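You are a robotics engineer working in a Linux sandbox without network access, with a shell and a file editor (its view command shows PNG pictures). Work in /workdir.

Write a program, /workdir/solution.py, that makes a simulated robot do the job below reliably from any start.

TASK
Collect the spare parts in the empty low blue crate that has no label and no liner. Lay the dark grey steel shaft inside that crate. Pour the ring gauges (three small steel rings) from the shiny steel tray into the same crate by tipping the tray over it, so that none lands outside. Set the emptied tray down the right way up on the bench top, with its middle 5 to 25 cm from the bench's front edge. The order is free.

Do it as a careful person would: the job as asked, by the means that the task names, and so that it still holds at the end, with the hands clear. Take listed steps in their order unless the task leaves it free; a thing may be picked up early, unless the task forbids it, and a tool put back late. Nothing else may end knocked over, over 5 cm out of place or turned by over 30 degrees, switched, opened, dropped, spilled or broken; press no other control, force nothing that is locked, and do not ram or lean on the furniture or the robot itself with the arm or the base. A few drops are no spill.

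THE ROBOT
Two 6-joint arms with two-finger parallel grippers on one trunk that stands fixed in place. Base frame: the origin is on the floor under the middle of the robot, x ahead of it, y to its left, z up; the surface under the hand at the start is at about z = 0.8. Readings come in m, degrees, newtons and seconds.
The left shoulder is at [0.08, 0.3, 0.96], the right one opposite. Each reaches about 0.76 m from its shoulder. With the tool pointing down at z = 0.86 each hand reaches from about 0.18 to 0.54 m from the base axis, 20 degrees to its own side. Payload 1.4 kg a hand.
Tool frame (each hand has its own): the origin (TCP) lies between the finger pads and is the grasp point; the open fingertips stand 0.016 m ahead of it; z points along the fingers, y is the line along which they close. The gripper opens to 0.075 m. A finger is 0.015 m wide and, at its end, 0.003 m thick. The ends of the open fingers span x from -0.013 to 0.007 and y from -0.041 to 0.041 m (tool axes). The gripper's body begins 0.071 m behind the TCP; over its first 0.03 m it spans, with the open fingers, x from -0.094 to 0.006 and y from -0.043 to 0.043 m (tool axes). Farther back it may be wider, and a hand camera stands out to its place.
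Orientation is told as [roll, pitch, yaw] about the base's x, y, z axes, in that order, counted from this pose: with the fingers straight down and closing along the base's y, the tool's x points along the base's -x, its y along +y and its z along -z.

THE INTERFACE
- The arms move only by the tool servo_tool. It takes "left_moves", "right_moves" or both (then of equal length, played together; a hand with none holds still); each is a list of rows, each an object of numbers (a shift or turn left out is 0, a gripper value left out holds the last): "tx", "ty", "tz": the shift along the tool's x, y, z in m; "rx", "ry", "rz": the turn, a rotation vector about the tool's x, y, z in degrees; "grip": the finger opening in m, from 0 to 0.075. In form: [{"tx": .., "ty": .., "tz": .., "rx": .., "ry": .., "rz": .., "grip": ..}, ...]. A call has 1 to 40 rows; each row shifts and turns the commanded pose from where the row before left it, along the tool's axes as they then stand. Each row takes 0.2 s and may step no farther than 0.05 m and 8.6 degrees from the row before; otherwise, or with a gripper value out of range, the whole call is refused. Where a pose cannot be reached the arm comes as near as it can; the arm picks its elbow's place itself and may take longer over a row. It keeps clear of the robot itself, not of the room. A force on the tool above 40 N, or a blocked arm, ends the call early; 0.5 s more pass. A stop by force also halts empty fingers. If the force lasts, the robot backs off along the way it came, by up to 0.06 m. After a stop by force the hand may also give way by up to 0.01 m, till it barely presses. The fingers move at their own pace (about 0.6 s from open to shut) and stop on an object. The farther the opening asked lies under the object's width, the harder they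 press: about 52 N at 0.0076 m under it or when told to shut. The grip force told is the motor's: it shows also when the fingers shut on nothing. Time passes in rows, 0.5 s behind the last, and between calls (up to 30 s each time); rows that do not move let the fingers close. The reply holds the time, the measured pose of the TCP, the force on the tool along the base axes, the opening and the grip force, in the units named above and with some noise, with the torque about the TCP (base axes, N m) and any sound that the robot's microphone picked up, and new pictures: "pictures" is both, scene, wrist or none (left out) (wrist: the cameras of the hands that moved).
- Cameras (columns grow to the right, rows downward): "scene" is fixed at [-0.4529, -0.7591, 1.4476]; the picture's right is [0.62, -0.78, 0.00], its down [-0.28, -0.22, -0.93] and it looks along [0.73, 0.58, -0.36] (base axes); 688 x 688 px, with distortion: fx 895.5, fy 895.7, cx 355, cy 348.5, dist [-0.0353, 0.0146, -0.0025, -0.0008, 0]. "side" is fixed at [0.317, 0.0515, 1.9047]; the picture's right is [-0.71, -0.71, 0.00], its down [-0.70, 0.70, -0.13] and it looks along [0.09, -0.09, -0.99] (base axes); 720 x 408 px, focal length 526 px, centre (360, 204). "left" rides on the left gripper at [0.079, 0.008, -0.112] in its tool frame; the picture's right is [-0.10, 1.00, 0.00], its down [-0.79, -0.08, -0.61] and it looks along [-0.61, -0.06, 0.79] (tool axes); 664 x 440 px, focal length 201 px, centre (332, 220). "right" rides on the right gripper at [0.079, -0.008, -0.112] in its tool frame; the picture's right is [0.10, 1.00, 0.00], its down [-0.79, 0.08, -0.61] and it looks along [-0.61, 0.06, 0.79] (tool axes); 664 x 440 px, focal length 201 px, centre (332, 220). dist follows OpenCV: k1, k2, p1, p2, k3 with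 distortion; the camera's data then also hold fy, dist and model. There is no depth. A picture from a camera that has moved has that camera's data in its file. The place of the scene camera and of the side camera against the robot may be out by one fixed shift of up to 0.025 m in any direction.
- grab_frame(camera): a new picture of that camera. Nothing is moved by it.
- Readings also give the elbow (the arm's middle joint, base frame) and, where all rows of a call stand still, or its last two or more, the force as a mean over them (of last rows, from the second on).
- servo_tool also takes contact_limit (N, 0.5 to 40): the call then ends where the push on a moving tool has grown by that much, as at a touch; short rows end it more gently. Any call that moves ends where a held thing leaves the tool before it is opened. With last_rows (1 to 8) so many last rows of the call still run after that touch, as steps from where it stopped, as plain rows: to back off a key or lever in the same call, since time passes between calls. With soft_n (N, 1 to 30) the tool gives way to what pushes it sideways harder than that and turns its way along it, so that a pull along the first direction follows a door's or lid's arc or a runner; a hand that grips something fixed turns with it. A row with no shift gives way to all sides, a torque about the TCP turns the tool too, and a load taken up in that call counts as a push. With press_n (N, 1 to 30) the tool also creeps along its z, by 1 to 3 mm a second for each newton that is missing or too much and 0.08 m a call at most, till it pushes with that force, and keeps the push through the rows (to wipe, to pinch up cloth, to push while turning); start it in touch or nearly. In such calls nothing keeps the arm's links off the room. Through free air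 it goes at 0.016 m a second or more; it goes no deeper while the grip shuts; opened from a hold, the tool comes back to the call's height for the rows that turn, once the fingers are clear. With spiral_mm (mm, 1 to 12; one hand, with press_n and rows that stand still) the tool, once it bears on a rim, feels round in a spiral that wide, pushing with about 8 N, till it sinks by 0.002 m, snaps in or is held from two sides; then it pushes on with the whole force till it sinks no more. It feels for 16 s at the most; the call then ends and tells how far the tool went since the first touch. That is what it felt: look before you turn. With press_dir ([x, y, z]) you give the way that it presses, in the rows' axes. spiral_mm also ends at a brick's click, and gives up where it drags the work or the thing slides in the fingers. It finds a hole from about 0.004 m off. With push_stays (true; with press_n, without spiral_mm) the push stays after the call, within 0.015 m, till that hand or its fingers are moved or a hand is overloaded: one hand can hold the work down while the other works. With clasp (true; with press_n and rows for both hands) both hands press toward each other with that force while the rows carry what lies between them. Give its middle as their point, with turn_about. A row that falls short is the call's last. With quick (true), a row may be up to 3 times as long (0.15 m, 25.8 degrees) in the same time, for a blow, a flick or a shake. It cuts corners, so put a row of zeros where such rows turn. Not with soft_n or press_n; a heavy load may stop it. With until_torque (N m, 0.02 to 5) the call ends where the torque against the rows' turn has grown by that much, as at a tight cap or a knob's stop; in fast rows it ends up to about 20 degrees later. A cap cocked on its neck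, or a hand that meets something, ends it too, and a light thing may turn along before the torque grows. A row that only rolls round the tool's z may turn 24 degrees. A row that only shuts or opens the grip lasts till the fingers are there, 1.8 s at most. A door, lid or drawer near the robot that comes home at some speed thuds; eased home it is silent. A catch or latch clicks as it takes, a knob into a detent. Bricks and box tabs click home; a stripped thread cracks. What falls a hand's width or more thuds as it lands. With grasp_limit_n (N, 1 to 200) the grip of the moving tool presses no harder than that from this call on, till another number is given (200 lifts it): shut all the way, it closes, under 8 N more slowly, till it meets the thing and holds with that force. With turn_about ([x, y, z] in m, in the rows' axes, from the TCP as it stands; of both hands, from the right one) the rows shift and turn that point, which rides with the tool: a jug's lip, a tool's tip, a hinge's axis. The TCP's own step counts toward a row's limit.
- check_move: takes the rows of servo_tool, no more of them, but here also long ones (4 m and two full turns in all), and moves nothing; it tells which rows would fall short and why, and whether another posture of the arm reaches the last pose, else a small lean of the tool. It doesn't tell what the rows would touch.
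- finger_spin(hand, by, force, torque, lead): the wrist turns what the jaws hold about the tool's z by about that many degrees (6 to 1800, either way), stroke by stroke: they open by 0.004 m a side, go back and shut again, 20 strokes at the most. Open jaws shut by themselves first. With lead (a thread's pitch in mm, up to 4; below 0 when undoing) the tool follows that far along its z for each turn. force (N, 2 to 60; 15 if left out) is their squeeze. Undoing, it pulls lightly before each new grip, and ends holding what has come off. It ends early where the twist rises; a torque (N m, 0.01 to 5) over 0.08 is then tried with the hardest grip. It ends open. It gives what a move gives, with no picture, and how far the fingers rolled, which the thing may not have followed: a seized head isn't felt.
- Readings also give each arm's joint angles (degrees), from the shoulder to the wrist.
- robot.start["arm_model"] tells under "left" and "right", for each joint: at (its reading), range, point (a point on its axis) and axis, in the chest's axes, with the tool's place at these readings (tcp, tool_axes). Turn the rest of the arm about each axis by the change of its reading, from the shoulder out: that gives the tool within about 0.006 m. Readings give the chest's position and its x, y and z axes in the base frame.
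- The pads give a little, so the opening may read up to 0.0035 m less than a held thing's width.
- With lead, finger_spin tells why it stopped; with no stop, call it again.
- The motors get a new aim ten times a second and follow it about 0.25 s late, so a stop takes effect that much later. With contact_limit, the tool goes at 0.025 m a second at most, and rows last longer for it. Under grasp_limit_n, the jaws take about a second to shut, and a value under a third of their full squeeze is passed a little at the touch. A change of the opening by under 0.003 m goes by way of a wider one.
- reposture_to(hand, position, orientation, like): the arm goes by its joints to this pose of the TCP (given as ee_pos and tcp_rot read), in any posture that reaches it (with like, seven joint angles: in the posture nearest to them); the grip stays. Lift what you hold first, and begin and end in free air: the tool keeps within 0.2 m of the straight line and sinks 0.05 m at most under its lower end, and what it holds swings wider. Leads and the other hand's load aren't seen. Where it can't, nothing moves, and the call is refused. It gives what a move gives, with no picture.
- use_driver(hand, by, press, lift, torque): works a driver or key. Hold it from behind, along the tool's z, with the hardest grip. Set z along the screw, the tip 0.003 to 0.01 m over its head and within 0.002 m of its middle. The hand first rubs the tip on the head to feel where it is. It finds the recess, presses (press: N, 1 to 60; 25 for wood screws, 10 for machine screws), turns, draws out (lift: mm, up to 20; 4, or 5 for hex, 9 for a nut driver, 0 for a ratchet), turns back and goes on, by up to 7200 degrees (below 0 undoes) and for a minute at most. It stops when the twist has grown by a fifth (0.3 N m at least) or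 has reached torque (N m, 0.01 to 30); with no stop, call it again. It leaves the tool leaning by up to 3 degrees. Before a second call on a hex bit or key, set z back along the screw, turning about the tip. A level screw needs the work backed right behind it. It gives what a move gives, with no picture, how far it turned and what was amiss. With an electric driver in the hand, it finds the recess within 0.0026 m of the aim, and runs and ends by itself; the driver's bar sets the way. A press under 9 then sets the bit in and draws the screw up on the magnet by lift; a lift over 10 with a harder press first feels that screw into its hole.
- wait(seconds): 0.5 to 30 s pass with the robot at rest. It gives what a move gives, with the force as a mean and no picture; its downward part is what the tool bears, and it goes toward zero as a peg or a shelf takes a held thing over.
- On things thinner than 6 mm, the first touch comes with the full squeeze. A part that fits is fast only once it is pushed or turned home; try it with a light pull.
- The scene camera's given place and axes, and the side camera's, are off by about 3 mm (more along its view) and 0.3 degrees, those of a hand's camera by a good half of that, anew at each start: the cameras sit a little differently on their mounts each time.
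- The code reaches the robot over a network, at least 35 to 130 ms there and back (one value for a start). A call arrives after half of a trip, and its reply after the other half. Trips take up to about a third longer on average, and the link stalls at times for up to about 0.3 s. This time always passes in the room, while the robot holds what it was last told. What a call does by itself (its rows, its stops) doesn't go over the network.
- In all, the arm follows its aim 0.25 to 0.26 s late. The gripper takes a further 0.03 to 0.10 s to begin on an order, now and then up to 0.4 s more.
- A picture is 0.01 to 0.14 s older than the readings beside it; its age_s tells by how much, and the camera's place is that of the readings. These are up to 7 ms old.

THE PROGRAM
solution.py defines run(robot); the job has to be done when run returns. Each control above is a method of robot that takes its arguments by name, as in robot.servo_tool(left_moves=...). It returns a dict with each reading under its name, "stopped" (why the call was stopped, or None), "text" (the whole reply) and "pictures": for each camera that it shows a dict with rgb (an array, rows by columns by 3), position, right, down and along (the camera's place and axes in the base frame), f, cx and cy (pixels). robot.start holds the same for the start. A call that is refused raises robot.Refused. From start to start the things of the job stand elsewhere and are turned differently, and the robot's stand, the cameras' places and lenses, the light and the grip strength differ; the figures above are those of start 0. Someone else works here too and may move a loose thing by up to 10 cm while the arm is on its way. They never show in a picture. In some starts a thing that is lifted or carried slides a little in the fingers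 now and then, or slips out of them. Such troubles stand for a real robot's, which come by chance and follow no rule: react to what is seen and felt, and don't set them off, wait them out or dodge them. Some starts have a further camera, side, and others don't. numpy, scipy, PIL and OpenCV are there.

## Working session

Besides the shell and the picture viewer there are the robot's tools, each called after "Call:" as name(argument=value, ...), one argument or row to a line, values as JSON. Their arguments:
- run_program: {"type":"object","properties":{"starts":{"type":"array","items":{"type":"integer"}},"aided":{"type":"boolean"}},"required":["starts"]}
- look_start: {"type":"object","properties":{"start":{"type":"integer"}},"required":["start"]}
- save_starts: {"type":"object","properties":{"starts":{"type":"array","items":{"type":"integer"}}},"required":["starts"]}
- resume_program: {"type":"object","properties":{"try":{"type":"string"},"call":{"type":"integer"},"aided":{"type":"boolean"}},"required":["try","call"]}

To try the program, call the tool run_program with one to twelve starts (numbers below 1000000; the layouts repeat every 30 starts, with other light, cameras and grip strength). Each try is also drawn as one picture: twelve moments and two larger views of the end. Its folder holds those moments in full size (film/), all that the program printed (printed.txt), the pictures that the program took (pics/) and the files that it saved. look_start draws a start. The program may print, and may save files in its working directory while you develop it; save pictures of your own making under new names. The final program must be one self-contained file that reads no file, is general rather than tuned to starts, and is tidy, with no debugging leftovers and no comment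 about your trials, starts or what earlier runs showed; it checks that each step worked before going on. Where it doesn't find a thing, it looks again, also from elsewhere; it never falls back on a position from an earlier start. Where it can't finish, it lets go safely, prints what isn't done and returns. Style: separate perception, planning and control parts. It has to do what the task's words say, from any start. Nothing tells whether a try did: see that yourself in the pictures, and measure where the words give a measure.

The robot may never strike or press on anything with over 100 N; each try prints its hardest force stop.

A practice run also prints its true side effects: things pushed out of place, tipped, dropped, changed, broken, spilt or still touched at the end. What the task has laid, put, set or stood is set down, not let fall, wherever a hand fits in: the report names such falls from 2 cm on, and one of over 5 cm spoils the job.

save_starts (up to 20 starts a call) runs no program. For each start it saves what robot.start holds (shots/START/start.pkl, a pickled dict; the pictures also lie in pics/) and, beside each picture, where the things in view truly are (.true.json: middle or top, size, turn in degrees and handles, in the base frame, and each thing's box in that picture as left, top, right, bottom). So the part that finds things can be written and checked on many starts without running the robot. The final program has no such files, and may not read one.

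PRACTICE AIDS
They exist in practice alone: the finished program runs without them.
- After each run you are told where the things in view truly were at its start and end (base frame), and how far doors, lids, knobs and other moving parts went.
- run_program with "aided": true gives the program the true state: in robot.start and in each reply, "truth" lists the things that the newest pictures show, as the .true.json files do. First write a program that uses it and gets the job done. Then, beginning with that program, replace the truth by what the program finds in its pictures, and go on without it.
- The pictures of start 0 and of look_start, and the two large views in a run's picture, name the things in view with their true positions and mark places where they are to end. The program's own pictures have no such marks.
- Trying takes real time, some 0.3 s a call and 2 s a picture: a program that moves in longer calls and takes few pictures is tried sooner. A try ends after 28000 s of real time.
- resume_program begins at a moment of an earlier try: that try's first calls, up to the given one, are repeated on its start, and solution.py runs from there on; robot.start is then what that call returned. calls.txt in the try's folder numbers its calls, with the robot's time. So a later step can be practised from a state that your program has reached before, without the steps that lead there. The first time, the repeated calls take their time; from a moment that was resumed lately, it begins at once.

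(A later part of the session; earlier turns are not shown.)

```bash
cd /workdir; cat src/a_head.py src/b_see.py
```

```text
"""Lay the dark shaft in the empty blue crate, pour the ring gauges after it and set the tray down.

The file has four parts: geometry and known sizes, perception (the hand cameras), planning (arm
kinematics, grasps and paths) and control (the hands, and the job's steps with their checks).
Lengths are in metres and angles in degrees; poses are in the robot's base frame.
"""
from collections import Counter
from contextlib import suppress
from dataclasses import dataclass
from functools import partial

import cv2
import numpy as np
from scipy.spatial.transform import Rotation

# ======================================================================================
# Geometry and known sizes
# ======================================================================================

X, Y, Z = np.eye(3)
DOWN = np.diag([-1.0, 1.0, -1.0])      # the tool's axes with the fingers straight down
SIDES = {"left": 1, "right": -1}

BENCH_Z = 0.8
CLUTTER_Z = BENCH_Z + 0.22              # other things on the bench are taken to be this tall
CRATE_RIM, CRATE_INNER, CRATE_FOOT = np.array([[0.302, 0.413], [0.259, 0.372], [0.294, 0.405]])
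CRATE_HEIGHT, CRATE_FLOOR = 0.075, 0.014
TRAY_RIM, TRAY_WALLS = np.array([[0.309, 0.141], [0.297, 0.127]])
TRAY_HEIGHT, TRAY_FLOOR = 0.045, 0.004
SHAFT_LENGTH, SHAFT_RADIUS = 0.25, 0.005
RING_RADIUS, RING_COUNT = 0.016, 3
FINGER_TIP = 0.016                     # how far the fingertips stand ahead of the TCP


class Setback(Exception):
    """A step did not work or cannot be done; the job looks again and goes on from what it then sees."""


def required(finding, complaint):
    if finding is None:
        raise Setback(complaint)
    return finding


def turn(axis, degrees=None):
    """Rotation matrix about a unit axis, or from a rotation vector in degrees."""
    vector = np.asarray(axis, float) * (1.0 if degrees is None else degrees)
    return Rotation.from_rotvec(vector, degrees=True).as_matrix()


def turn_vector(matrix):
    return Rotation.from_matrix(matrix).as_rotvec(degrees=True)


def wrap(degrees, period=360.0):
    return (degrees + period / 2) % period - period / 2


def heading(degrees):
    return np.array([np.cos(np.radians(degrees)), np.sin(np.radians(degrees)), 0.0])


@dataclass(frozen=True)
class Pose:
    """A place p and the axes R (as columns) of a tool, a camera or a thing."""
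    p: np.ndarray
    R: np.ndarray

    @staticmethod
    def flat(x, y, z, yaw):
        return Pose(np.array([x, y, z], float), turn(Z, yaw))

    def __matmul__(self, other):
        return Pose(self.p + self.R @ other.p, self.R @ other.R)

    def inverse(self):
        return Pose(-self.R.T @ self.p, self.R.T)

    def to_world(self, points):
        return np.asarray(points) @ self.R.T + self.p

    def to_local(self, points):
        return (np.asarray(points) - self.p) @ self.R

    def shifted(self, shift):
        return Pose(self.p + shift, self.R)

    def blend(self, other, share):
        return Pose(self.p + share * (other.p - self.p),
                    turn(share * turn_vector(other.R @ self.R.T)) @ self.R)

    def facing_like(self, other):
        """The same pose of a thing whose two ends are alike, turned to point the other pose's way."""
        return self if self.R[:, 0] @ other.R[:, 0] > 0 else self @ Pose.flat(0, 0, 0, 180)

    def near(self, other, distance, angle):
        return (np.linalg.norm(self.p - other.p) < distance
                and np.linalg.norm(turn_vector(self.R.T @ other.R)) < angle)

    @property
    def yaw(self):
        return np.degrees(np.arctan2(self.R[1, 0], self.R[0, 0]))


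def tool_pose(reply, side):
    """The pose of a hand's TCP as the motors read it."""
    angles = Rotation.from_euler("xyz", reply[side + "_tcp_rot"], degrees=True)
    return Pose(np.array(reply[side + "_ee_pos"], float), angles.as_matrix() @ DOWN)


def tool_roll(side, joints):
    """How far the tool is rolled back about its z against the wrist."""
    return SIDES[side] * np.asarray(joints)[..., -1]


def bias_pose(bias, roll):
    """Where a hand truly is in its read frame.

    The bias, a rotation vector and a shift, comes from the arm: it does not roll with the tool.
    """
    spin = turn(Z, roll)
    return Pose(spin @ bias[3:], turn(spin @ bias[:3]))


def box_corners(xs, ys, zs):
    return np.array([[x, y, z] for x in xs for y in ys for z in zs], float)


def outside_by(points, size):
    """How far points lie outside a rectangle round the origin, seen from above; negative inside."""
    beyond = abs(points[..., :2]) - np.asarray(size) / 2
    return np.linalg.norm(np.maximum(beyond, 0), axis=-1) + np.minimum(beyond.max(-1), 0)


def outline(size, corner, step=0.01):
    """Points along the straight parts of a rounded rectangle, and their outward normals."""
    points, normals = [], []
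    for axis in (0, 1):
        half = size[1 - axis] / 2 - corner
        for sign in (1, -1):
            normal = sign * np.eye(3)[axis]
            for along in np.linspace(-half, half, int(2 * half / step) + 1):
                points.append(normal * size[axis] / 2 + along * np.eye(3)[1 - axis])
                normals.append(normal)
    return np.array(points), np.array(normals)


# ======================================================================================
# Perception
# ======================================================================================

LOOSE, FIXED = [0.1, 0.1, 20, 0, 0], [0.003, 0.003, 0.3, 0, 0]   # spreads of a thing's x, y, yaw, pitch and roll,
PROPPED = [0.1, 0.1, 20, 6, 6]                              # and of those of a tray that may rest on something
NEW_BIAS = [4.0] * 3 + [0.004] * 3                          # spreads of a hand's bias: not yet measured,
OLD_BIAS = [1.5] * 3 + [0.006] * 3                          # measured in another posture,
FRESH_BIAS = [0.5] * 3 + [0.002] * 3                        # and measured in this one
WIDE_SEARCH, NARROW_SEARCH = (36, 24, 14, 8, 4, 3), (14, 8, 4, 3)
UNSEEN = -1000.0                                            # the pixel place of a point behind the camera


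def ramp(value, low, high):
    return np.clip((value - low) / (high - low), 0, 1).astype(np.float32)


class View:
    """A hand camera's picture as colour maps.

    The hand truly lies a little off its reading: bias holds that, and spread how far it may be out.
    """

    def __init__(self, reply, side, bias, spread):
        picture = reply["pictures"][side]
        self.side, self.bias, self.spread = side, bias, spread
        self.read, self.roll = tool_pose(reply, side), tool_roll(side, reply[side + "_joint angles"])
        axes = np.column_stack([picture[k] for k in ("right", "down", "along")])
        camera = Pose(np.array(picture["position"], float), Rotation.from_matrix(axes).as_matrix())
        self.mount = self.read.inverse() @ camera
        self.focal, self.centre = picture["f"], np.array([picture["cx"], picture["cy"]]) - 0.5
        self.rgb = picture["rgb"]
        red, green, blue = cv2.split(cv2.GaussianBlur(self.rgb.astype(np.float32), (0, 0), 0.7))
        self.maps = {
            "blue": ramp((blue - np.maximum(red, 0.8 * green)) / (blue + 15), 0.10, 0.45),
            "green": ramp((green - np.maximum(red, 0.75 * blue)) / (green + 15), 0.06, 0.20),
            "pale": (red + 10) / (green + 10),
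            "grey": ramp((red + 10) / (green + 10), 0.55, 0.95),
            "white": np.minimum(np.minimum(red, green), blue) / 255,
            "shade": np.log(green + 15),
            "free": self._free_of_gripper(reply[side + "_opening"]),
        }

    def _free_of_gripper(self, opening):
        half = opening / 2
        parts = [box_corners((-0.094, 0.006), (-0.043, 0.043), (-0.071, -0.085)),
                 box_corners((-0.07, -0.015), (-0.03, 0.03), (-0.085, -0.15))]
        for sign in (1, -1):
            parts.append(np.vstack([
                box_corners((-0.013, 0.007), (sign * half, sign * (half + 0.003)), (FINGER_TIP,)),
                box_corners((-0.06, 0.008), (sign * half, sign * (half + 0.025)), (-0.06, -0.08))]))
        mask = np.ones(self.rgb.shape[:2], np.uint8)
        for part in parts:
            pixels = self._pixels(self.mount.to_local(part)).round().astype(np.int32)
            cv2.fillConvexPoly(mask, cv2.convexHull(pixels), 0)
        return cv2.erode(mask, np.ones((7, 7), np.uint8), borderValue=0).astype(np.float32)

    def _pixels(self, local):
        depth = local[..., 2:]
        pixels = local[..., :2] / np.maximum(depth, 0.01) * self.focal + self.centre
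        return np.where(depth > 0.01, pixels, UNSEEN)

    def correct(self, bias):
        self.bias, self.spread = bias, FRESH_BIAS

    def tool(self, bias=None):
        return self.read @ bias_pose(self.bias if bias is None else bias, self.roll)

    def camera(self, bias=None):
        return self.tool(bias) @ self.mount

    def project(self, points, bias=None):
        return self._pixels(self.camera(bias).to_local(points))

    def covered_by(self, points):
        """The pixels that the convex body round the points covers."""
        pixels = self.project(points)
        pixels = pixels[(pixels != UNSEEN).all(1)].round().astype(np.int32)
        mask = np.zeros(self.rgb.shape[:2], np.uint8)
        if len(pixels) > 2:
            cv2.fillConvexPoly(mask, cv2.convexHull(pixels), 1)
        return mask > 0

    def ignore(self, points):
        """Leave out what a body in the foreground hides."""
        self.maps["free"] *= 1 - cv2.dilate(self.covered_by(points).astype(np.uint8), np.ones((9, 9), np.uint8))

    def at_pixels(self, name, pixels):
        grid = np.ascontiguousarray(pixels, np.float32).reshape(len(pixels), -1, 2)
        return cv2.remap(self.maps[name], grid, None, cv2.INTER_LINEAR).reshape(pixels.shape[:-1])

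    def sample(self, name, points):
        return self.at_pixels(name, self.project(points))


class Plan:
    """A top view grid over part of the bench; rows run along x and columns along y."""

    def __init__(self, low, high, step):
        self.step = step
        axes = [np.arange(low[k], high[k], step) for k in (0, 1)]
        self.xy = np.stack(np.meshgrid(*axes, indexing="ij"), -1)

    def points(self, z):
        return np.dstack([self.xy, np.full(self.xy.shape[:2], z)])

    def draw(self, view, name, z):
        return view.sample(name, self.points(z))

    def stencil(self, size, yaw, radius):
        """A turned rectangle of ones in the middle of a square that reaches out to the radius."""
        count = int(radius / self.step) + 1
        ticks = np.arange(-count, count + 1) * self.step
        local = np.stack(np.meshgrid(ticks, ticks, indexing="ij"), -1) @ turn(Z, yaw)[:2, :2]
        return ramp((np.asarray(size) / 2 - abs(local)).min(-1), -self.step / 2, self.step / 2)

    def peak(self, score):
        index = np.unravel_index(np.argmax(score), score.shape)
        return score[index], self.xy[index]


def mean_under(image, stencil):
    return cv2.filter2D(image, -1, stencil / stencil.sum(), borderType=cv2.BORDER_CONSTANT)


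@dataclass
class Edges:
    """Model edges in a thing's frame, across which a colour map falls toward the normal."""
    points: np.ndarray
    normals: np.ndarray
    colour: str
    contrast: float
    reach: float = np.inf              # an edge that has look-alikes is sought only this near


def crate_edges(eye):
    def facing(points, normals):
        return ((eye - points) * normals).sum(1)

    rim, rim_out = outline(CRATE_RIM, 0.035)
    foot, foot_out = outline(CRATE_FOOT, 0.035)
    inner, inner_out = outline(CRATE_INNER, 0.015)
    far, near = facing(rim, rim_out) < 0.018, facing(rim, rim_out) > 0.04
    low, behind = facing(foot, foot_out) > 0.022, facing(inner, inner_out) < 0
    return [Edges(rim[far] + CRATE_HEIGHT * Z, rim_out[far], "blue", 0.4),
            Edges(foot[low] + 0.009 * Z, foot_out[low], "blue", 0.4),
            Edges(rim[near] + CRATE_HEIGHT * Z, rim_out[near], "shade", 0.2, 8),
            Edges(inner[behind] + CRATE_HEIGHT * Z, -inner_out[behind], "shade", 0.2, 8)]


def tray_edges(_eye):
    rim, outward = outline(TRAY_RIM, 0.02, 0.007)
    return [Edges(rim + TRAY_HEIGHT * Z, outward, "white", 0.2)]


def match_edges(view, bias, pose, edges, reach):
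    """Find each model edge point in the picture, within reach pixels across the edge."""
    points, normals = pose.to_world(edges.points), edges.normals @ pose.R.T
    pixels = view.project(points, bias)
    tangent = view.project(points + 0.002 * np.cross(normals, pose.R[:, 2]), bias) - pixels
    tangent /= np.linalg.norm(tangent, axis=1, keepdims=True) + 1e-9
    across = tangent[:, ::-1] * [1, -1]
    outward = view.project(points + 0.002 * normals, bias) - pixels
    across *= np.sign((across * outward).sum(1, keepdims=True))
    offsets = np.arange(-reach - 1.5, reach + 1.6, 0.5)
    line = pixels[:, None] + offsets[:, None] * across[:, None]
    profile = np.mean([view.at_pixels(edges.colour, line + k * tangent[:, None]) for k in (-1.5, 0, 1.5)], 0)
    free = view.at_pixels("free", line) > 0.99
    fall = (profile[:, :-6] - profile[:, 6:]) * free[:, :-6] * free[:, 6:] / edges.contrast
    offsets = offsets[3:-3]
    best = np.argmax(np.tanh(fall / 2) * (1 - 0.4 * (offsets / reach) ** 2), axis=1)
    strength = np.clip(fall[np.arange(len(best)), best], 0, 1)
    seen = free[:, free.shape[1] // 2]
    return edges.points[seen], (pixels + offsets[best, None] * across)[seen], across[seen], strength[seen]


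@dataclass
class Fit:
    """A fitted pose with the views' biases, how many edge points were in view, and how many agree."""
    pose: Pose
    biases: np.ndarray
    seen: int
    agreeing: int

    @property
    def share(self):
        return self.agreeing / max(self.seen, 30)


def best_fit(fits):
    return max(fits, key=lambda fit: fit.agreeing - 2 * (fit.seen - fit.agreeing))


def on_bench(x, y, yaw, pitch, roll):
    """The pose of a thing on the bench. Only the tray is ever tilted: its lowest corner then bears."""
    rise = abs(np.sin(np.radians([pitch, roll]))) @ TRAY_WALLS / 2
    axes = Rotation.from_euler("ZYX", [yaw, pitch, roll], degrees=True).as_matrix()
    return Pose(np.array([x, y, BENCH_Z + rise]), axes)


def fit_thing(views, model, guess, spread, reaches):
    """Fit a thing that stands on the bench, and the views' biases, to the edges in the views.

    The spread says how far the guess may be out; reaches are the distances in pixels within which
    the edges are sought, round by round.
    """
    angles = Rotation.from_matrix(guess.R).as_euler("ZYX", degrees=True)
    start = np.concatenate([guess.p[:2], angles] + [view.bias for view in views])
    spreads = np.concatenate([spread] + [view.spread for view in views])
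    freedoms = np.diag(spreads)[spreads > 0]

    def unpack(state):
        values = start + state @ freedoms
        return on_bench(*values[:5]), values[5:].reshape(-1, 6)

    def misses(state):
        pose, biases = unpack(state)
< truncated lines 365-391 >
...]


def crate_is_bare(views, fit):
    """True if the fitted crate's floor and outer walls are blue all over: no liner and no label."""
    floor = box_corners(np.linspace(-0.1, 0.1, 12), np.linspace(-0.15, 0.15, 16), (CRATE_FLOOR,))
    wall, outward = outline(CRATE_FOOT, 0.03)
    for view, bias in zip(views, fit.biases):
        eye = fit.pose.to_local(view.camera(bias).p)
        facing = wall[((eye - wall) * outward).sum(1) > 0.08]
        for points, least in ((floor, 0.75), (facing + 0.04 * Z, 0.85)):
            pixels = view.project(fit.pose.to_world(points), bias)
            if len(points) and (seen := view.at_pixels("free", pixels) > 0.5).sum() > 10:
                if (view.at_pixels("blue", pixels)[seen] > 0.3).mean() < least:
                    return False
    return True


def crate_fits(views):
    """Fits of the crate to the large blue patches within reach, the likeliest patch first."""
    plan = Plan((0.05, -0.7), (0.95, 0.7), 0.01)
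    blue = np.zeros(plan.xy.shape[:2], np.float32)
    for view in views:
        levels = (BENCH_Z, BENCH_Z + CRATE_HEIGHT)
        known = np.min([plan.draw(view, "free", z) for z in levels], 0)
        blue += known * (2 * np.min([plan.draw(view, "blue", z) for z in levels], 0) - 1)
    within_reach = (abs(plan.xy[..., 1]) < 0.35) & (plan.xy[..., 0] < 0.7)

    def score_at(yaw):
        inside, around = (plan.stencil(CRATE_RIM + grow, yaw, 0.33) for grow in (0, 0.1))
        return (mean_under(blue, inside) - mean_under(blue, around - inside)) * within_reach

    nudges = [Pose.flat(x, y, 0, 0) for x, y in ((0, 0), (0.03, 0), (-0.03, 0), (0, 0.03), (0, -0.03))]
    for guess in best_guesses(plan, score_at, range(-90, 90, 6), 4):
        yield best_fit(fit_thing(views, crate_edges, guess @ nudge, LOOSE, WIDE_SEARCH) for nudge in nudges)


def find_crate(views):
    """The bare low blue crate, or None. As its size is known, it also corrects the views' biases."""
    for fit in crate_fits(views):
        if fit.share > 0.7 and crate_is_bare(views, fit):
            for view, bias in zip(views, fit.biases):
                view.correct(bias)
            return fit.pose
    return None


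def correct_by_crate(view, crate):
    """Correct the view's bias, if the crate shows where it is believed to be."""
    fit = best_fit(fit_thing([view], crate_edges, crate, FIXED, WIDE_SEARCH[skip:]) for skip in range(4))
    change = fit.biases[0] - view.bias
    if fit.share > 0.7 and np.linalg.norm(change[:3]) < 4.5 and np.linalg.norm(change[3:]) < 0.02:
        view.correct(fit.biases[0])


def refind_crate(view, crate):
    """The crate, where it was or elsewhere, in a view whose bias is known; or None."""
    fit = best_fit([fit_thing([view], crate_edges, crate, LOOSE, NARROW_SEARCH), next(crate_fits([view]))])
    return fit.pose.facing_like(crate) if fit.share > 0.6 else None


def find_tray(view, edge, expected=None):
    """The tray, upright on the bench, by its bright rim round bare steel; or None."""
    middle = 0.25 * SIDES[view.side]
    plan = Plan((0.1, middle - 0.6), (0.85, middle + 0.6), 0.006)
    z = BENCH_Z + TRAY_HEIGHT
    free = plan.draw(view, "free", z)
    bright = (plan.draw(view, "white", z) - 0.45) * free
    steel = (1 - 2 * np.maximum(plan.draw(view, "green", z), plan.draw(view, "blue", z))) * free

    def score_at(yaw):
        inside, rim, around = (plan.stencil(TRAY_RIM + grow, yaw, 0.2) for grow in (-0.022, 0.002, 0.04))
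        return (2 * mean_under(bright, rim - inside) + 0.5 * mean_under(steel, inside)
                - mean_under(np.maximum(bright, 0), around - rim) - 0.3 * mean_under(steel, around - rim)
                - (edge.depth(plan.xy) < 0))

    known = [] if expected is None else [expected]
    slides = [Pose.flat(slide, 0, 0, 0) for slide in np.linspace(-0.1, 0.1, 15)]
    for guess in best_guesses(plan, score_at, range(-90, 90, 4), 3):
        best = best_fit(fit_thing([view], tray_edges, start @ slide, LOOSE, NARROW_SEARCH)
                        for start in (guess, *known) for slide in slides)
        if best.share > 0.8 and edge.depth(best.pose.p) > 0.02:
            if view.spread is not FRESH_BIAS:
                view.correct(best.biases[0])
            return best.pose
    return None


@dataclass
class BenchEdge:
    """The bench's front edge: a level unit vector into the bench, and the edge's place along it."""
    inward: np.ndarray
    offset: float

    def depth(self, points):
        return np.asarray(points)[..., :2] @ self.inward[:2] - self.offset


def find_bench_edge(views):
    """The straight line at which the green mat begins, or None."""
    offsets, along = np.arange(0.15, 0.55, 0.004), np.arange(-0.8, 0.55, 0.01)
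    best = (0.1, None)
    for angle in np.arange(-20, 20.1, 1.0):
        points = offsets[:, None, None] * heading(angle) + along[:, None] * heading(angle + 90) + BENCH_Z * Z
        rise = 0
        for view in views:
            green, free = view.sample("green", points), view.sample("free", points)
            rise = rise + ((green[4:] - green[:-4]) * free[4:] * free[:-4]).mean(1)
        rise = np.convolve(rise, np.ones(3) / 3, "same")
        if rise.max() > best[0]:
            best = (rise.max(), BenchEdge(heading(angle), offsets[np.argmax(rise) + 2]))
    return best[1]


class Clutter:
    """Where on the bench there is something other than bare mat, the crate and the tray."""

    def __init__(self, views, edge, crate, tray):
        self.plan = Plan((0.1, -0.95), (1.0, 0.95), 0.005)
        bare, seen = np.zeros((2, *self.plan.xy.shape[:2]), bool)
        for view in views:
            hidden = view.maps["free"] < 0.5
            for pose, size, height in ((crate, CRATE_RIM, CRATE_HEIGHT), (tray, TRAY_RIM, TRAY_HEIGHT)):
                if pose is not None:
                    around = outline(size + 0.012, 0, 0.02)[0]
                    hidden |= view.covered_by(pose.to_world(np.vstack([around, around + height * Z])))
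            view.maps["open"] = (~hidden).astype(np.float32)
            seen |= self.plan.draw(view, "open", BENCH_Z) > 0.5
            green, pale = self.plan.draw(view, "green", BENCH_Z) > 0.5, self.plan.draw(view, "pale", BENCH_Z)
            if green.any():
                bare |= green & (pale < np.median(pale[green]) + 0.13)
        taken = (seen & ~bare & (edge.depth(self.plan.xy) > 0.015)).astype(np.uint8)
        self.gaps = {}
        for bulky, cells in ((False, 3), (True, 8)):
            kept = cv2.morphologyEx(taken, cv2.MORPH_OPEN, np.ones((cells, cells), np.uint8))
            self.gaps[bulky] = cv2.distanceTransform(1 - kept, cv2.DIST_L2, 5) * self.plan.step

    def distance(self, points, bulky=True):
        """The level distance to the nearest bulky thing, or else to the nearest thing of any size."""
        index = np.round((points[..., :2] - self.plan.xy[0, 0]) / self.plan.step).astype(int)
        index = np.clip(index, 0, np.array(self.plan.xy.shape[:2]) - 1)
        return self.gaps[bulky][index[..., 0], index[..., 1]]


def find_shaft(view, z, allowed, expected=None):
    """A lone grey bar of the shaft's size, level at height z, on mat or crate; or None.

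    allowed tells for points on the bench whether the shaft is sought there.
    """
    middle = 0.175 * SIDES[view.side]
    plan = Plan((0.15, middle - 0.525), (0.8, middle + 0.525), 0.003)
    grey, free = plan.draw(view, "grey", z), plan.draw(view, "free", z) * allowed(plan.xy)
    grey = cv2.blur(grey, (2, 2))

    def score_at(yaw):
        across = heading(yaw + 90)[1::-1] * 0.014 / plan.step
        flanks = [cv2.warpAffine(np.maximum(grey, 1 - free), np.c_[np.eye(2), sign * across], grey.shape[::-1])
                  for sign in (1, -1)]
        ridge = np.maximum(grey * free - np.maximum(*flanks), 0)
        return mean_under(ridge, plan.stencil((0.14, 0.004), yaw, 0.072))

    for guess in best_guesses(plan, score_at, range(-90, 90, 4), 3):
        shaft = trace_shaft(view, Pose(np.r_[guess.p[:2], z], guess.R), allowed, expected)
        if shaft is not None:
            return shaft
    return None


def trace_shaft(view, line, allowed, expected):
    """Follow a grey bar along a guessed line and place the shaft's middle on it; or None."""
    along, across = np.arange(-0.3, 0.3, 0.002), np.arange(-0.024, 0.0241, 0.001)
    grid = box_corners(along, across, (0,)).reshape(len(along), len(across), 3)
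    for width in (8, 5, 3):
        points = line.to_world(grid)
        grey, free = view.sample("grey", points), view.sample("free", points) * allowed(points)
        core = cv2.blur(grey * free, (7, 3))
        flank = cv2.blur(np.maximum(grey, 1 - free), (3, 3))
        middle = np.arange(len(across) // 2 - width, len(across) // 2 + width + 1)
        ridge = core[:, middle] - np.maximum(flank[:, middle - 14], flank[:, middle + 14])
        bar = ridge.max(1) > 0.3
        if bar.sum() < 30:
            return None
        weight = np.maximum(ridge[bar] - 0.7 * ridge[bar].max(1, keepdims=True), 0)
        offset, keep = weight @ across[middle] / weight.sum(1), np.ones(bar.sum())
        for _ in range(5):
            slope, shift = np.polyfit(along[bar], offset, 1, w=keep)
            keep = 1 / (1 + ((offset - slope * along[bar] - shift) / 0.002) ** 2)
        line = line @ Pose.flat(0, shift, 0, np.degrees(slope))
    core = cv2.blur(np.maximum(grey, 1 - free), (7, 1))[:, len(across) // 2]
    bare = (core < 0.6) & (core - grey[:, [10, -11]].mean(1) < 0.12)
    count = int(SHAFT_LENGTH / 0.002)
    score = np.convolve(bar * 1.0 - bare, np.ones(count), "same")
    if score.max() < 0.35 * count:
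        return None
    likely = along[score > score.max() - 2]
    wanted = likely.mean() if expected is None or np.ptp(likely) < 0.02 else line.to_local(expected.p)[0]
    return line @ Pose.flat(np.clip(wanted, likely.min(), likely.max()), 0, 0, 0)


def rings_in_crate(views, crate, shaft):
    """The number of grey discs on the crate's blue floor."""
    plan = Plan(-CRATE_INNER / 2, CRATE_INNER / 2, 0.002)
    points = crate.to_world(plan.points(CRATE_FLOOR + 0.008))
    clear = True if shaft is None else outside_by(shaft.to_local(points), (SHAFT_LENGTH + 0.02, 0.018)) > 0
    greys = [ramp(view.sample("pale", points), 0.75, 0.95) * view.sample("free", points) for view in views]
    ticks = np.arange(-8, 9) * plan.step
    disc = (np.hypot(*np.meshgrid(ticks, ticks)) < RING_RADIUS - 0.001).astype(np.float32)
    for count in range(RING_COUNT):
        score, place = plan.peak(np.max([mean_under(grey * clear, disc) for grey in greys], 0))
        if score < 0.26:
            return count
        clear = clear & (np.linalg.norm(plan.xy - place, axis=-1) > RING_RADIUS + 0.005)
    return RING_COUNT


def ring_in_tray(view, tray):
    """True if the tray's smooth floor shows a spot that is darker than its surroundings every way."""
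    fit = fit_thing([view], tray_edges, tray, LOOSE, NARROW_SEARCH)
    if fit.share < 0.8:
        return False
    plan, bias = Plan(-TRAY_RIM / 2, TRAY_RIM / 2, 0.002), fit.biases[0]
    floor, eye = plan.points(TRAY_FLOOR), fit.pose.to_local(view.camera(bias).p)
    pixels = view.project(fit.pose.to_world(floor), bias)
    sight = floor + (eye - floor) * (TRAY_HEIGHT - TRAY_FLOOR) / (eye[2] - TRAY_FLOOR)
    seen = ((view.at_pixels("free", pixels) > 0.99) & (outside_by(sight, TRAY_WALLS) < -0.004)
            & (outside_by(floor, TRAY_WALLS) < -RING_RADIUS))
    shade = view.at_pixels("shade", pixels)
    dark = np.min([cv2.morphologyEx(shade, cv2.MORPH_BLACKHAT, line.astype(np.uint8))
                   for line in (np.ones((1, 9)), np.ones((9, 1)), np.eye(7), np.eye(7)[::-1])], 0)
    return cv2.blur(dark * seen, (5, 5)).max() > 0.075


def turn_in_hand(view, held):
    """How far the tray has turned about the fingers' closing axis from its pose held in the tool.

    At the right angle, the edges of the wall opposite the fingers run straight along the model's.
    """
    along, up = np.arange(-0.12, 0.14, 0.004), np.arange(-0.008, 0.06, 0.001)
    wall = box_corners(along, (-np.sign(held.inverse().p[1]) * TRAY_WALLS[1] / 2,), up).reshape(len(along), -1, 3)

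    def alignment(angle):
        points = (view.tool() @ Pose(np.zeros(3), turn(Y, angle)) @ held).to_world(wall)
        free = view.sample("free", points) > 0.99
        slope = np.tanh(8 * np.diff(view.sample("shade", points))) * free[:, 1:] * free[:, :-1]
        return (slope.sum(0) ** 2).sum() / max((slope ** 2).sum(), 1) / np.sqrt(free.mean() + 0.1)

    return max(np.arange(-30.0, 31), key=alignment)


def first(findings):
    return next((finding for finding in findings if finding is not None), None)


def side_of(pose):
    return "left" if pose.p[1] > 0 else "right"


class Scene:
    """What one look round has shown of the bench; further views fill in what is still missing."""

    def __init__(self):
        self.views = []
        self.crate = self.edge = self.clutter = self.tray = self.shaft = None
        self.rings, self.tray_loaded = 0, False        # how many rings show in the crate, and if any in the tray

    def add(self, left, right):
        """Take in a view of each hand, if the two show the crate and the bench's edge."""
        crate = find_crate([left, right])
        edge = crate and (self.edge or find_bench_edge([left, right]))
        if edge is None:
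            return
        self.crate, self.edge = crate, edge
        self.views += [left, right]
        self.tray = self.tray or first(find_tray(view, edge) for view in (right, left))
        self.clutter = Clutter(self.views, edge, crate, self.tray)
        self.shaft = self.shaft or first(self.shaft_in(view) for view in (left, right))
        self.rings = rings_in_crate(self.views, crate, self.shaft)
        if self.tray and not self.tray_loaded:
            self.tray_loaded = ring_in_tray(left if side_of(self.tray) == "left" else right, self.tray)

    def shaft_in(self, view, expected=None):
        grounds = ((CRATE_FLOOR, self.in_crate), (0.0, self.on_mat))
        return first(find_shaft(view, BENCH_Z + ground + SHAFT_RADIUS, allowed, expected)
                     for ground, allowed in grounds)

    def _from_crate(self, points):
        return (points[..., :2] - self.crate.p[:2]) @ self.crate.R[:2, :2]

    def in_crate(self, points, slack=0.0):
        return outside_by(self._from_crate(points), CRATE_INNER) < slack

    def on_mat(self, points):
        return ((self.edge.depth(points) > 0.004) & (outside_by(self._from_crate(points), CRATE_RIM) > -0.015)
                & (self.clutter.distance(points) > 0))

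    def crate_gap(self, points, hollow):
        local = self.crate.to_local(points)
        gap = np.maximum(outside_by(local, CRATE_RIM), local[..., 2] - CRATE_HEIGHT)
        return np.maximum(gap, -outside_by(local, CRATE_INNER)) if hollow else gap

    def clutter_gap(self, points):
        return np.maximum(self.clutter.distance(points), points[..., 2] - CLUTTER_Z)
```

```bash
cd /workdir; sed -n 205,250p src/b_see.py; echo ------; cat src/c_plan.py
```

```text
    the edges are sought, round by round.
    """
    angles = Rotation.from_matrix(guess.R).as_euler("ZYX", degrees=True)
    start = np.concatenate([guess.p[:2], angles] + [view.bias for view in views])
    spreads = np.concatenate([spread] + [view.spread for view in views])
    freedoms = np.diag(spreads)[spreads > 0]

    def unpack(state):
        values = start + state @ freedoms
        return on_bench(*values[:5]), values[5:].reshape(-1, 6)

    def misses(state):
        pose, biases = unpack(state)
        return np.concatenate([((views[k].project(pose.to_world(points), biases[k]) - found) * across).sum(1)
                               for k, points, found, across, _ in matches])

    state = np.zeros(len(freedoms))
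    for reach in reaches:
        pose, biases = unpack(state)
        matches = [(k, *match_edges(view, biases[k], pose, edges, reach)) for k, view in enumerate(views)
                   for edges in model(pose.to_local(view.camera(biases[k]).p))
                   if len(edges.points) and reach <= edges.reach]
        strength = np.concatenate([match[-1] for match in matches])
        for scale in (reach, reach / 2, reach / 4):
            miss = misses(state)
            slopes = np.column_stack([(misses(state + 1e-3 * unit) - miss) / 1e-3 for unit in np.eye(len(state))])
            weight = (strength / 3 / (1 + (miss / scale) ** 2)) ** 2
            state = state - np.linalg.solve(slopes.T * weight @ slopes + np.eye(len(state)),
                                            slopes.T @ (weight * miss) + state)
    return Fit(*unpack(state), len(strength), int(((abs(misses(state)) < 2) & (strength > 0.4)).sum()))


def best_guesses(plan, score_at, yaws, count):
    """The best few distinct poses under a score map that depends on the yaw."""
    peaks = sorted(((*plan.peak(score_at(yaw)), yaw) for yaw in yaws), key=lambda peak: -peak[0])
    guesses = []
    for _, place, yaw in peaks:
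        if all(np.linalg.norm(place - g.p[:2]) > 0.04 or abs(wrap(yaw - g.yaw, 180)) > 20 for g in guesses):
            guesses.append(Pose.flat(*place, BENCH_Z, yaw))
    return guesses[:count]


def crate_is_bare(views, fit):
    """True if the fitted crate's floor and outer walls are blue all over: no liner and no label."""
    floor = box_corners(np.linspace(-0.1, 0.1, 12), np.linspace(-0.15, 0.15, 16), (CRATE_FLOOR,))
    wall, outward = outline(CRATE_FOOT, 0.03)
------
# ======================================================================================
# Planning
# ======================================================================================

JOINT_LIMITS = np.array([[-148, 173], [-88, 118], [2, 175], [-88, 88], [2, 178], [-118, 118.0]])
UPPER_ARM, FOREARM, WRIST_LINK, SHOULDER_OUT, ELBOW_OFFSET = 0.264, 0.2522, 0.074, 0.02, 13.76
WRIST_IN_TOOL = np.array([-0.0437, 0.0, -0.1664])
SHAFT_OPENING, WALL_OPENING = 0.036, 0.04
SHAFT_POINTS = box_corners(np.linspace(-SHAFT_LENGTH / 2, SHAFT_LENGTH / 2, 17), (0,), (0,))
TRAY_POINTS = np.vstack([outline(size, 0, 0.018)[0] + share * TRAY_HEIGHT * Z
                         for size, share in ((TRAY_RIM, 1), (TRAY_WALLS, 0.5), (TRAY_WALLS, 0))])
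SAFE_TILTS, POURING_TILTS = (45, 60, 72), (84, 94, 102, 108, 114, 120, 125)    # rings leave past upright
VIEWPOINTS = ((0.32, 0.21, 1.05, 16, 0), (0.44, 0.15, 1.0, 8, 0), (0.31, 0.38, 1.05, 16, -12))   # x, y, z, lean, yaw
TRAY_SAG = 10.0                        # how far the wrist gives under the tray with the tool level


def arm_base(side):
    return np.array([0.06, 0.3 * SIDES[side], 0.96])


def arm_joints(side, p, R):
    """Inverse kinematics for one pose or many: the joint angles, and the reach that is left."""
    sign = SIDES[side]
    wrist = p + R @ WRIST_IN_TOOL - arm_base(side)
    swing = np.arctan2(wrist[..., 1], wrist[..., 0])
    outward = np.stack([np.cos(swing), np.sin(swing), 0 * swing], -1)
    lateral = np.cross(Z, outward)
    x, z = R[..., 0], R[..., 2]
    dip = (np.arctan2((z * outward).sum(-1), z[..., 2]) + 0.4 * np.pi) % (2 * np.pi) - 0.4 * np.pi
    x_unrolled = np.cos(dip)[..., None] * outward - np.sin(dip)[..., None] * Z
    roll = np.arctan2((x * np.cross(z, x_unrolled)).sum(-1), (x * x_unrolled).sum(-1))
    out = np.hypot(wrist[..., 0], wrist[..., 1]) - SHOULDER_OUT - WRIST_LINK * np.sin(dip)
    up = wrist[..., 2] - WRIST_LINK * np.cos(dip)
    span = np.hypot(out, up)
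    bend = np.arccos(np.clip((span ** 2 - UPPER_ARM ** 2 - FOREARM ** 2) / (2 * UPPER_ARM * FOREARM), -1, 1))
    shoulder = np.arctan2(out, up) - np.arctan2(FOREARM * np.sin(bend), UPPER_ARM + FOREARM * np.cos(bend))
    elbow = bend + np.radians(ELBOW_OFFSET)
    sideways = np.pi / 2 + sign * np.arcsin(np.clip((z * lateral).sum(-1), -1, 1))
    joints = np.stack([-sign * swing, shoulder, elbow, dip - shoulder - elbow, sideways, -sign * roll], -1)
    return np.degrees(joints), UPPER_ARM + FOREARM - span


def arm_pose(side, joints):
    """Forward kinematics."""
    sign = SIDES[side]
    swing, shoulder, elbow, wrist, sideways, roll = joints
    plane = turn(Z, -sign * swing)
    links = ((UPPER_ARM, shoulder), (FOREARM, shoulder + elbow - ELBOW_OFFSET),
             (WRIST_LINK, shoulder + elbow + wrist))
    place = SHOULDER_OUT * X + sum(length * turn(Y, angle) @ Z for length, angle in links)
    axes = plane @ turn(Y, links[2][1]) @ turn(X, -sign * (sideways - 90)) @ turn(Z, -sign * roll)
    return Pose(arm_base(side) + plane @ place - axes @ WRIST_IN_TOOL, axes)


def biased_joints(side, bias, p, R):
    """Inverse kinematics of true poses: the joint readings at which a hand with this bias comes there."""
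    joints, reach = arm_joints(side, p, R)
    for _ in range(2):
        spin = turn(np.multiply.outer(tool_roll(side, joints), Z))
        wrist = R @ spin @ turn(-bias[:3])
        joints, reach = arm_joints(side, p - wrist @ bias[3:], wrist @ np.swapaxes(spin, -1, -2))
    return joints, reach


def hand_points(opening):
    """Points on the outside of the fingers, the gripper's body, its camera and the wrist."""
    parts = []
    for share in np.linspace(0, 1, 6):
        half = opening / 2 + 0.003 + 0.019 * share
        parts.append(box_corners(np.linspace(-0.013 - 0.081 * share ** 1.5, 0.007, 4), (-half, half),
                                 (FINGER_TIP - 0.087 * share,)))
    parts.append(box_corners(np.linspace(-0.094, 0.006, 6), np.linspace(-0.045, 0.045, 5), (-0.071, -0.1)))
    parts.append(box_corners((0.03, 0.06, 0.08, 0.1), (-0.025, 0, 0.025), (-0.1, -0.135)))
    parts.append(box_corners((-0.08, -0.008), (-0.035, 0.035), (-0.13, -0.16, -0.19, -0.22, -0.26)))
    return np.vstack(parts)


def motor_points(side, p, R):
    """Points round the motor that stands out from the wrist and does not roll with the tool."""
    joints = arm_joints(side, p, R)[0]
    angles = np.stack([-SIDES[side] * joints[..., 0], joints[..., 1:4].sum(-1)], -1)
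    motor = box_corners((-0.06, -0.105), (-0.03, 0.03), (-0.03, 0.03))
    return riding(p + R @ WRIST_IN_TOOL, Rotation.from_euler("ZY", angles, degrees=True).as_matrix(), motor)


def stacked(poses):
    return np.array([pose.p for pose in poses]), np.array([pose.R for pose in poses])


def riding(p, R, points):
    return np.einsum("...ij,kj->...ki", R, points) + p[..., None, :]


def loaded_points(held, points):
    """Points on the shut hand and on the thing that it holds."""
    return np.vstack([hand_points(0.005), held.to_world(points)])


class Planner:
    """Plans true poses of one hand."""

    def __init__(self, side, bias, scene):
        self.side, self.bias, self.scene = side, bias, scene

    def joints(self, p, R):
        return biased_joints(self.side, self.bias, p, R)

    def strain(self, p, R, sag=0.0):
        """Zero for poses well within reach, and growing beyond. sag is the wrist's under a level load."""
        joints, reach = self.joints(p, R)
        joints[..., 3] -= sag * np.hypot(R[..., 0, 2], R[..., 1, 2])
        spare = np.minimum(joints - JOINT_LIMITS[:, 0], JOINT_LIMITS[:, 1] - joints).min(-1)
        return np.maximum(0.012 - reach, 0) + 0.004 * np.maximum(3 - spare, 0)

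    def crowding(self, p, R, points, margin, hollow=False):
        """How far points that ride on the tool come within the margin of the crate or the clutter."""
        if self.scene is None:
            return np.zeros(len(p))
        world = riding(p, R, points)
        near_crate = margin - self.scene.crate_gap(world, hollow).min(-1)
        near_clutter = 0.03 - self.scene.clutter_gap(np.hstack([world, motor_points(self.side, p, R)])).min(-1)
        return np.maximum(near_crate, 0) + 0.5 * np.maximum(near_clutter, 0)

    def eased(self, pose, points, margin, sag=0.0, back=0.35, inward=None):
        """The nearest pose, drawn in toward the arm's base or raised, that is in reach and clear."""
        inward = (arm_base(self.side) - pose.p) * [1, 1, 0] if inward is None else inward
        draw, rise, _ = box_corners(np.arange(0, back + 1e-6, 0.01), np.arange(0, 0.26, 0.01), (0,)).T
        p = pose.p + draw[:, None] * inward / np.linalg.norm(inward) + rise[:, None] * Z
        R = np.broadcast_to(pose.R, (len(p), 3, 3))
        strain, crowding = self.strain(p, R, sag), self.crowding(p, R, points, margin)
        best = np.argmin(np.hypot(draw, rise) + 60 * strain + 15 * crowding)
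        if strain[best] > 0.015 or crowding[best] > margin:
            raise Setback(f"there is no free way for the {self.side} hand")
        return Pose(p[best], pose.R)

    def route(self, start, goal, points, margin, sag=0.0):
        """Waypoints from near the start to the goal, each eased; the tool rolls the way that the wrist can."""
        ends = [self.joints(pose.p, pose.R)[0] for pose in (start, goal)]
        count = int(max(np.linalg.norm(goal.p - start.p) / 0.06, abs(ends[1] - ends[0])[3:].max() / 20)) + 1
        path = []
        for share in np.arange(1, count) / count:
            joints = ends[0] + share * (ends[1] - ends[0])
            axes = arm_pose(self.side, joints).R @ bias_pose(self.bias, tool_roll(self.side, joints)).R
            path.append(self.eased(Pose(start.p + share * (goal.p - start.p), axes), points, margin, sag))
        return path + [goal]

    def cheapest(self, poses, costs, points, margin, above):
        """The index and cost of the best of the poses, which must be in reach a little above as well."""
        p, R = stacked(poses)
        strain = self.strain(p, R) + 0.2 * self.strain(p + above * Z, R)
        total = costs + 6000 * strain + 3000 * self.crowding(p, R, points, margin, hollow=True)
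        total[self.strain(p, R) > 0.008] = np.inf
        return int(np.argmin(total)), total.min()

    def survey_pose(self, viewpoint):
        """A tool pose from which the hand's camera overlooks the bench."""
        (x, y, z, lean, yaw), sign = viewpoint, SIDES[self.side]
        pose = Pose(np.array([x, y * sign, z]), turn(Z, yaw * sign) @ turn(Y, -lean) @ DOWN)
        return self.eased(pose, hand_points(0.0), 0.04)

    def waiting_pose(self):
        """A tool pose that keeps the crate in view and leaves the room over it to the other arm."""
        x, y, *rest = VIEWPOINTS[0]
        return self.survey_pose((x, max(y, SIDES[self.side] * self.scene.crate.p[1] + 0.27), *rest))

    # ---- the shaft

    def shaft_grasp(self, shaft):
        """The tool's pose on the shaft's middle, with the fingertips down on the surface; or None."""
        tips = box_corners((-0.013, 0.007), (-0.008, 0.008), (FINGER_TIP,))
        poses, costs = [], []
        for flip in (0, 180):
            for lean in range(-20, 31, 10):
                for roll in range(-30, 31, 5):
                    axes = shaft.R @ turn(Z, flip) @ turn(X, roll) @ turn(Y, -lean) @ DOWN
                    lowest = ((tips - [-0.003, 0, 0]) @ axes.T)[:, 2].min()
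                    depth = (lowest + SHAFT_RADIUS) / axes[2, 2]
                    poses.append(Pose(shaft.p - axes @ [-0.003, 0, depth], axes))
                    costs.append(0.6 * abs(lean) + abs(roll) + 0.05 * abs(wrap(shaft.yaw + flip)))
        best, cost = self.cheapest(poses, np.array(costs), hand_points(SHAFT_OPENING), 0.012, 0.09)
        return poses[best] if np.isfinite(cost) else None

    def shaft_place(self, held, start):
        """The tool's pose for laying the shaft along the crate's near side; held is the shaft in the tool."""
        crate, poses, costs = self.scene.crate, [], []
        level = held.inverse()
        for x in np.linspace(-0.06, 0.06, 7):
            for y in (-0.02, 0, 0.02):
                for yaw in (-100, -90, -80, 80, 90, 100):
                    for roll in range(-40, 41, 10):
                        shaft = crate @ Pose(np.array([x, y, CRATE_FLOOR + SHAFT_RADIUS]), turn(Z, yaw) @ turn(X, roll))
                        poses.append(shaft @ level)
                        slant = np.degrees(np.arcsin(abs(poses[-1].R[2, 1])))
                        costs.append(300 * shaft.p[0] + 200 * abs(y) + slant + 0.3 * abs(abs(yaw) - 90))
        points = np.vstack([hand_points(SHAFT_OPENING), held.to_world(SHAFT_POINTS)])
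        rolls = self.joints(*stacked([start, *poses]))[0][:, 5]
        costs = np.array(costs) + 0.1 * abs(rolls[1:] - rolls[0])
        best, cost = self.cheapest(poses, costs, points, 0.025, 0.09)
        return poses[best] if np.isfinite(cost) else None

    # ---- the tray

    def tray_grasp(self, tray):
        """The tray's pose with its far end along x, and the tool's pose on one of its long walls; or None.

        The tool leans back toward the robot as far as the reach allows: the wrist then has that
        much more travel left for tipping.
        """
        options, costs = [], []
        for flip in (0, 180):
            turned = tray @ Pose.flat(0, 0, 0, flip)
            for wall in (-1, 1):
                for along in (-0.03, -0.045):
                    for lean in range(-16, 21, 2):
                        axes = turn(Y, -lean) @ DOWN
                        tips = box_corners((-0.013, 0.007), (0,), (FINGER_TIP,)) @ axes.T
                        place = [along, wall * TRAY_WALLS[1] / 2, TRAY_FLOOR + 0.002 - tips[:, 2].min()]
                        options.append((turned, turned @ Pose(np.array(place), axes)))
                        costs.append(lean - 5 * wall * SIDES[self.side] + 0.1 * abs(turned.yaw) + 400 * abs(along))
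        poses = [tool for _, tool in options]
        best, cost = self.cheapest(poses, np.array(costs), hand_points(WALL_OPENING), 0.012, 0.035)
        return options[best] if np.isfinite(cost) else None

    def tray_hover(self, tray, grasp):
        """The tool's pose with the open fingers just over the wall and the tray's near end in view."""
        inward = -tray.R[:, 0]
        return self.eased(grasp.shifted(0.06 * Z + 0.04 * inward), hand_points(WALL_OPENING), 0.01, inward=inward)

    def lifting_path(self, tray, held):
        """Tool poses that raise the tray off the bench, its far end a little ahead."""
        points = loaded_points(held, TRAY_POINTS)
        heel = Pose.flat(-TRAY_WALLS[0] / 2, 0, 0, 0)
        poses = [tray @ heel @ Pose(rise * Z, turn(Y, -tilt)) @ heel.inverse() @ held.inverse()
                 for rise, tilt in ((0.02, 0), (0.045, 4), (0.075, 10), (0.1, 17))]
        return poses[:1] + [self.eased(pose, points, 0.015, TRAY_SAG, inward=-tray.R[:, 0]) for pose in poses[1:]]

    def tipped(self, held, lip, tilt):
        """The tool's pose that holds the tray's near lip at a place, tipped in the arm's own plane."""
        ray = lip - arm_base(self.side)
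        sideways = held.inverse().p[1] / np.hypot(*ray[:2])
        axes = turn(Z, np.degrees(np.arctan2(ray[1], ray[0]) + np.arcsin(sideways))) @ turn(Y, -tilt)
        return Pose(lip - axes @ [-TRAY_RIM[0] / 2, 0, TRAY_HEIGHT], axes) @ held.inverse()

    def tipping_path(self, held):
        """Tool poses that tip the tray with its lip low and well inside the crate: up to and past upright."""
        points, options = loaded_points(held, TRAY_POINTS), []
        for x, y, z in box_corners((0, 0.025, 0.05), (-0.05, 0, 0.05, 0.1), (CRATE_HEIGHT + 0.02,)):
            lip = self.scene.crate.to_world([x, -y * SIDES[self.side], z])
            with suppress(Setback):
                pose = self.eased(self.tipped(held, lip, 114), points, 0.025, TRAY_SAG, back=0)
                upright = self.tipped(held, lip, POURING_TILTS[0])
                cost = (pose @ held).p[2] + 0.15 * abs(y) - 0.3 * x + 3 * self.strain(upright.p, upright.R)
                options.append((cost, lip))
        lip = required(min(options, key=lambda option: option[0], default=None), "the crate is out of reach")[1]
        eased = partial(self.eased, points=points, margin=0.025, sag=TRAY_SAG)
        return ([eased(self.tipped(held, lip, tilt)) for tilt in SAFE_TILTS],
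                [eased(self.tipped(held, lip, tilt), back=0.02) for tilt in POURING_TILTS])

    def tray_place(self, held):
        """The tool's pose for standing the tray on bare mat, its middle about 15 cm from the edge; or None."""
        edge, poses, costs = self.scene.edge, [], []
        outward = np.cross(Z, edge.inward) * SIDES[self.side]
        foot = np.vstack([outline(TRAY_RIM * share, 0, 0.02)[0] for share in (1, 0.5)])
        for depth in (0.12, 0.14, 0.16, 0.18):
            for offset in np.arange(0.02, 0.71, 0.02):
                for yaw in range(-90, 91, 15):
                    tray = Pose((edge.offset + depth) * edge.inward + offset * outward + BENCH_Z * Z, turn(Z, yaw))
                    ground = tray.to_world(foot)
                    room = min(self.scene.clutter.distance(ground, False).min(), edge.depth(ground).min() + 0.015,
                               outside_by(self.scene.crate.to_local(ground), CRATE_RIM).min() - 0.01)
                    if room > 0.005:
                        poses.append(tray @ held.inverse())
                        costs.append(1500 * max(0.04 - room, 0) + 200 * abs(depth - 0.15) + 0.1 * abs(yaw)
                                     + 40 * offset)
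        if not poses:
            return None
        best, cost = self.cheapest(poses, np.array(costs), hand_points(WALL_OPENING), 0.015, 0.06)
        return poses[best] if np.isfinite(cost) else None
```

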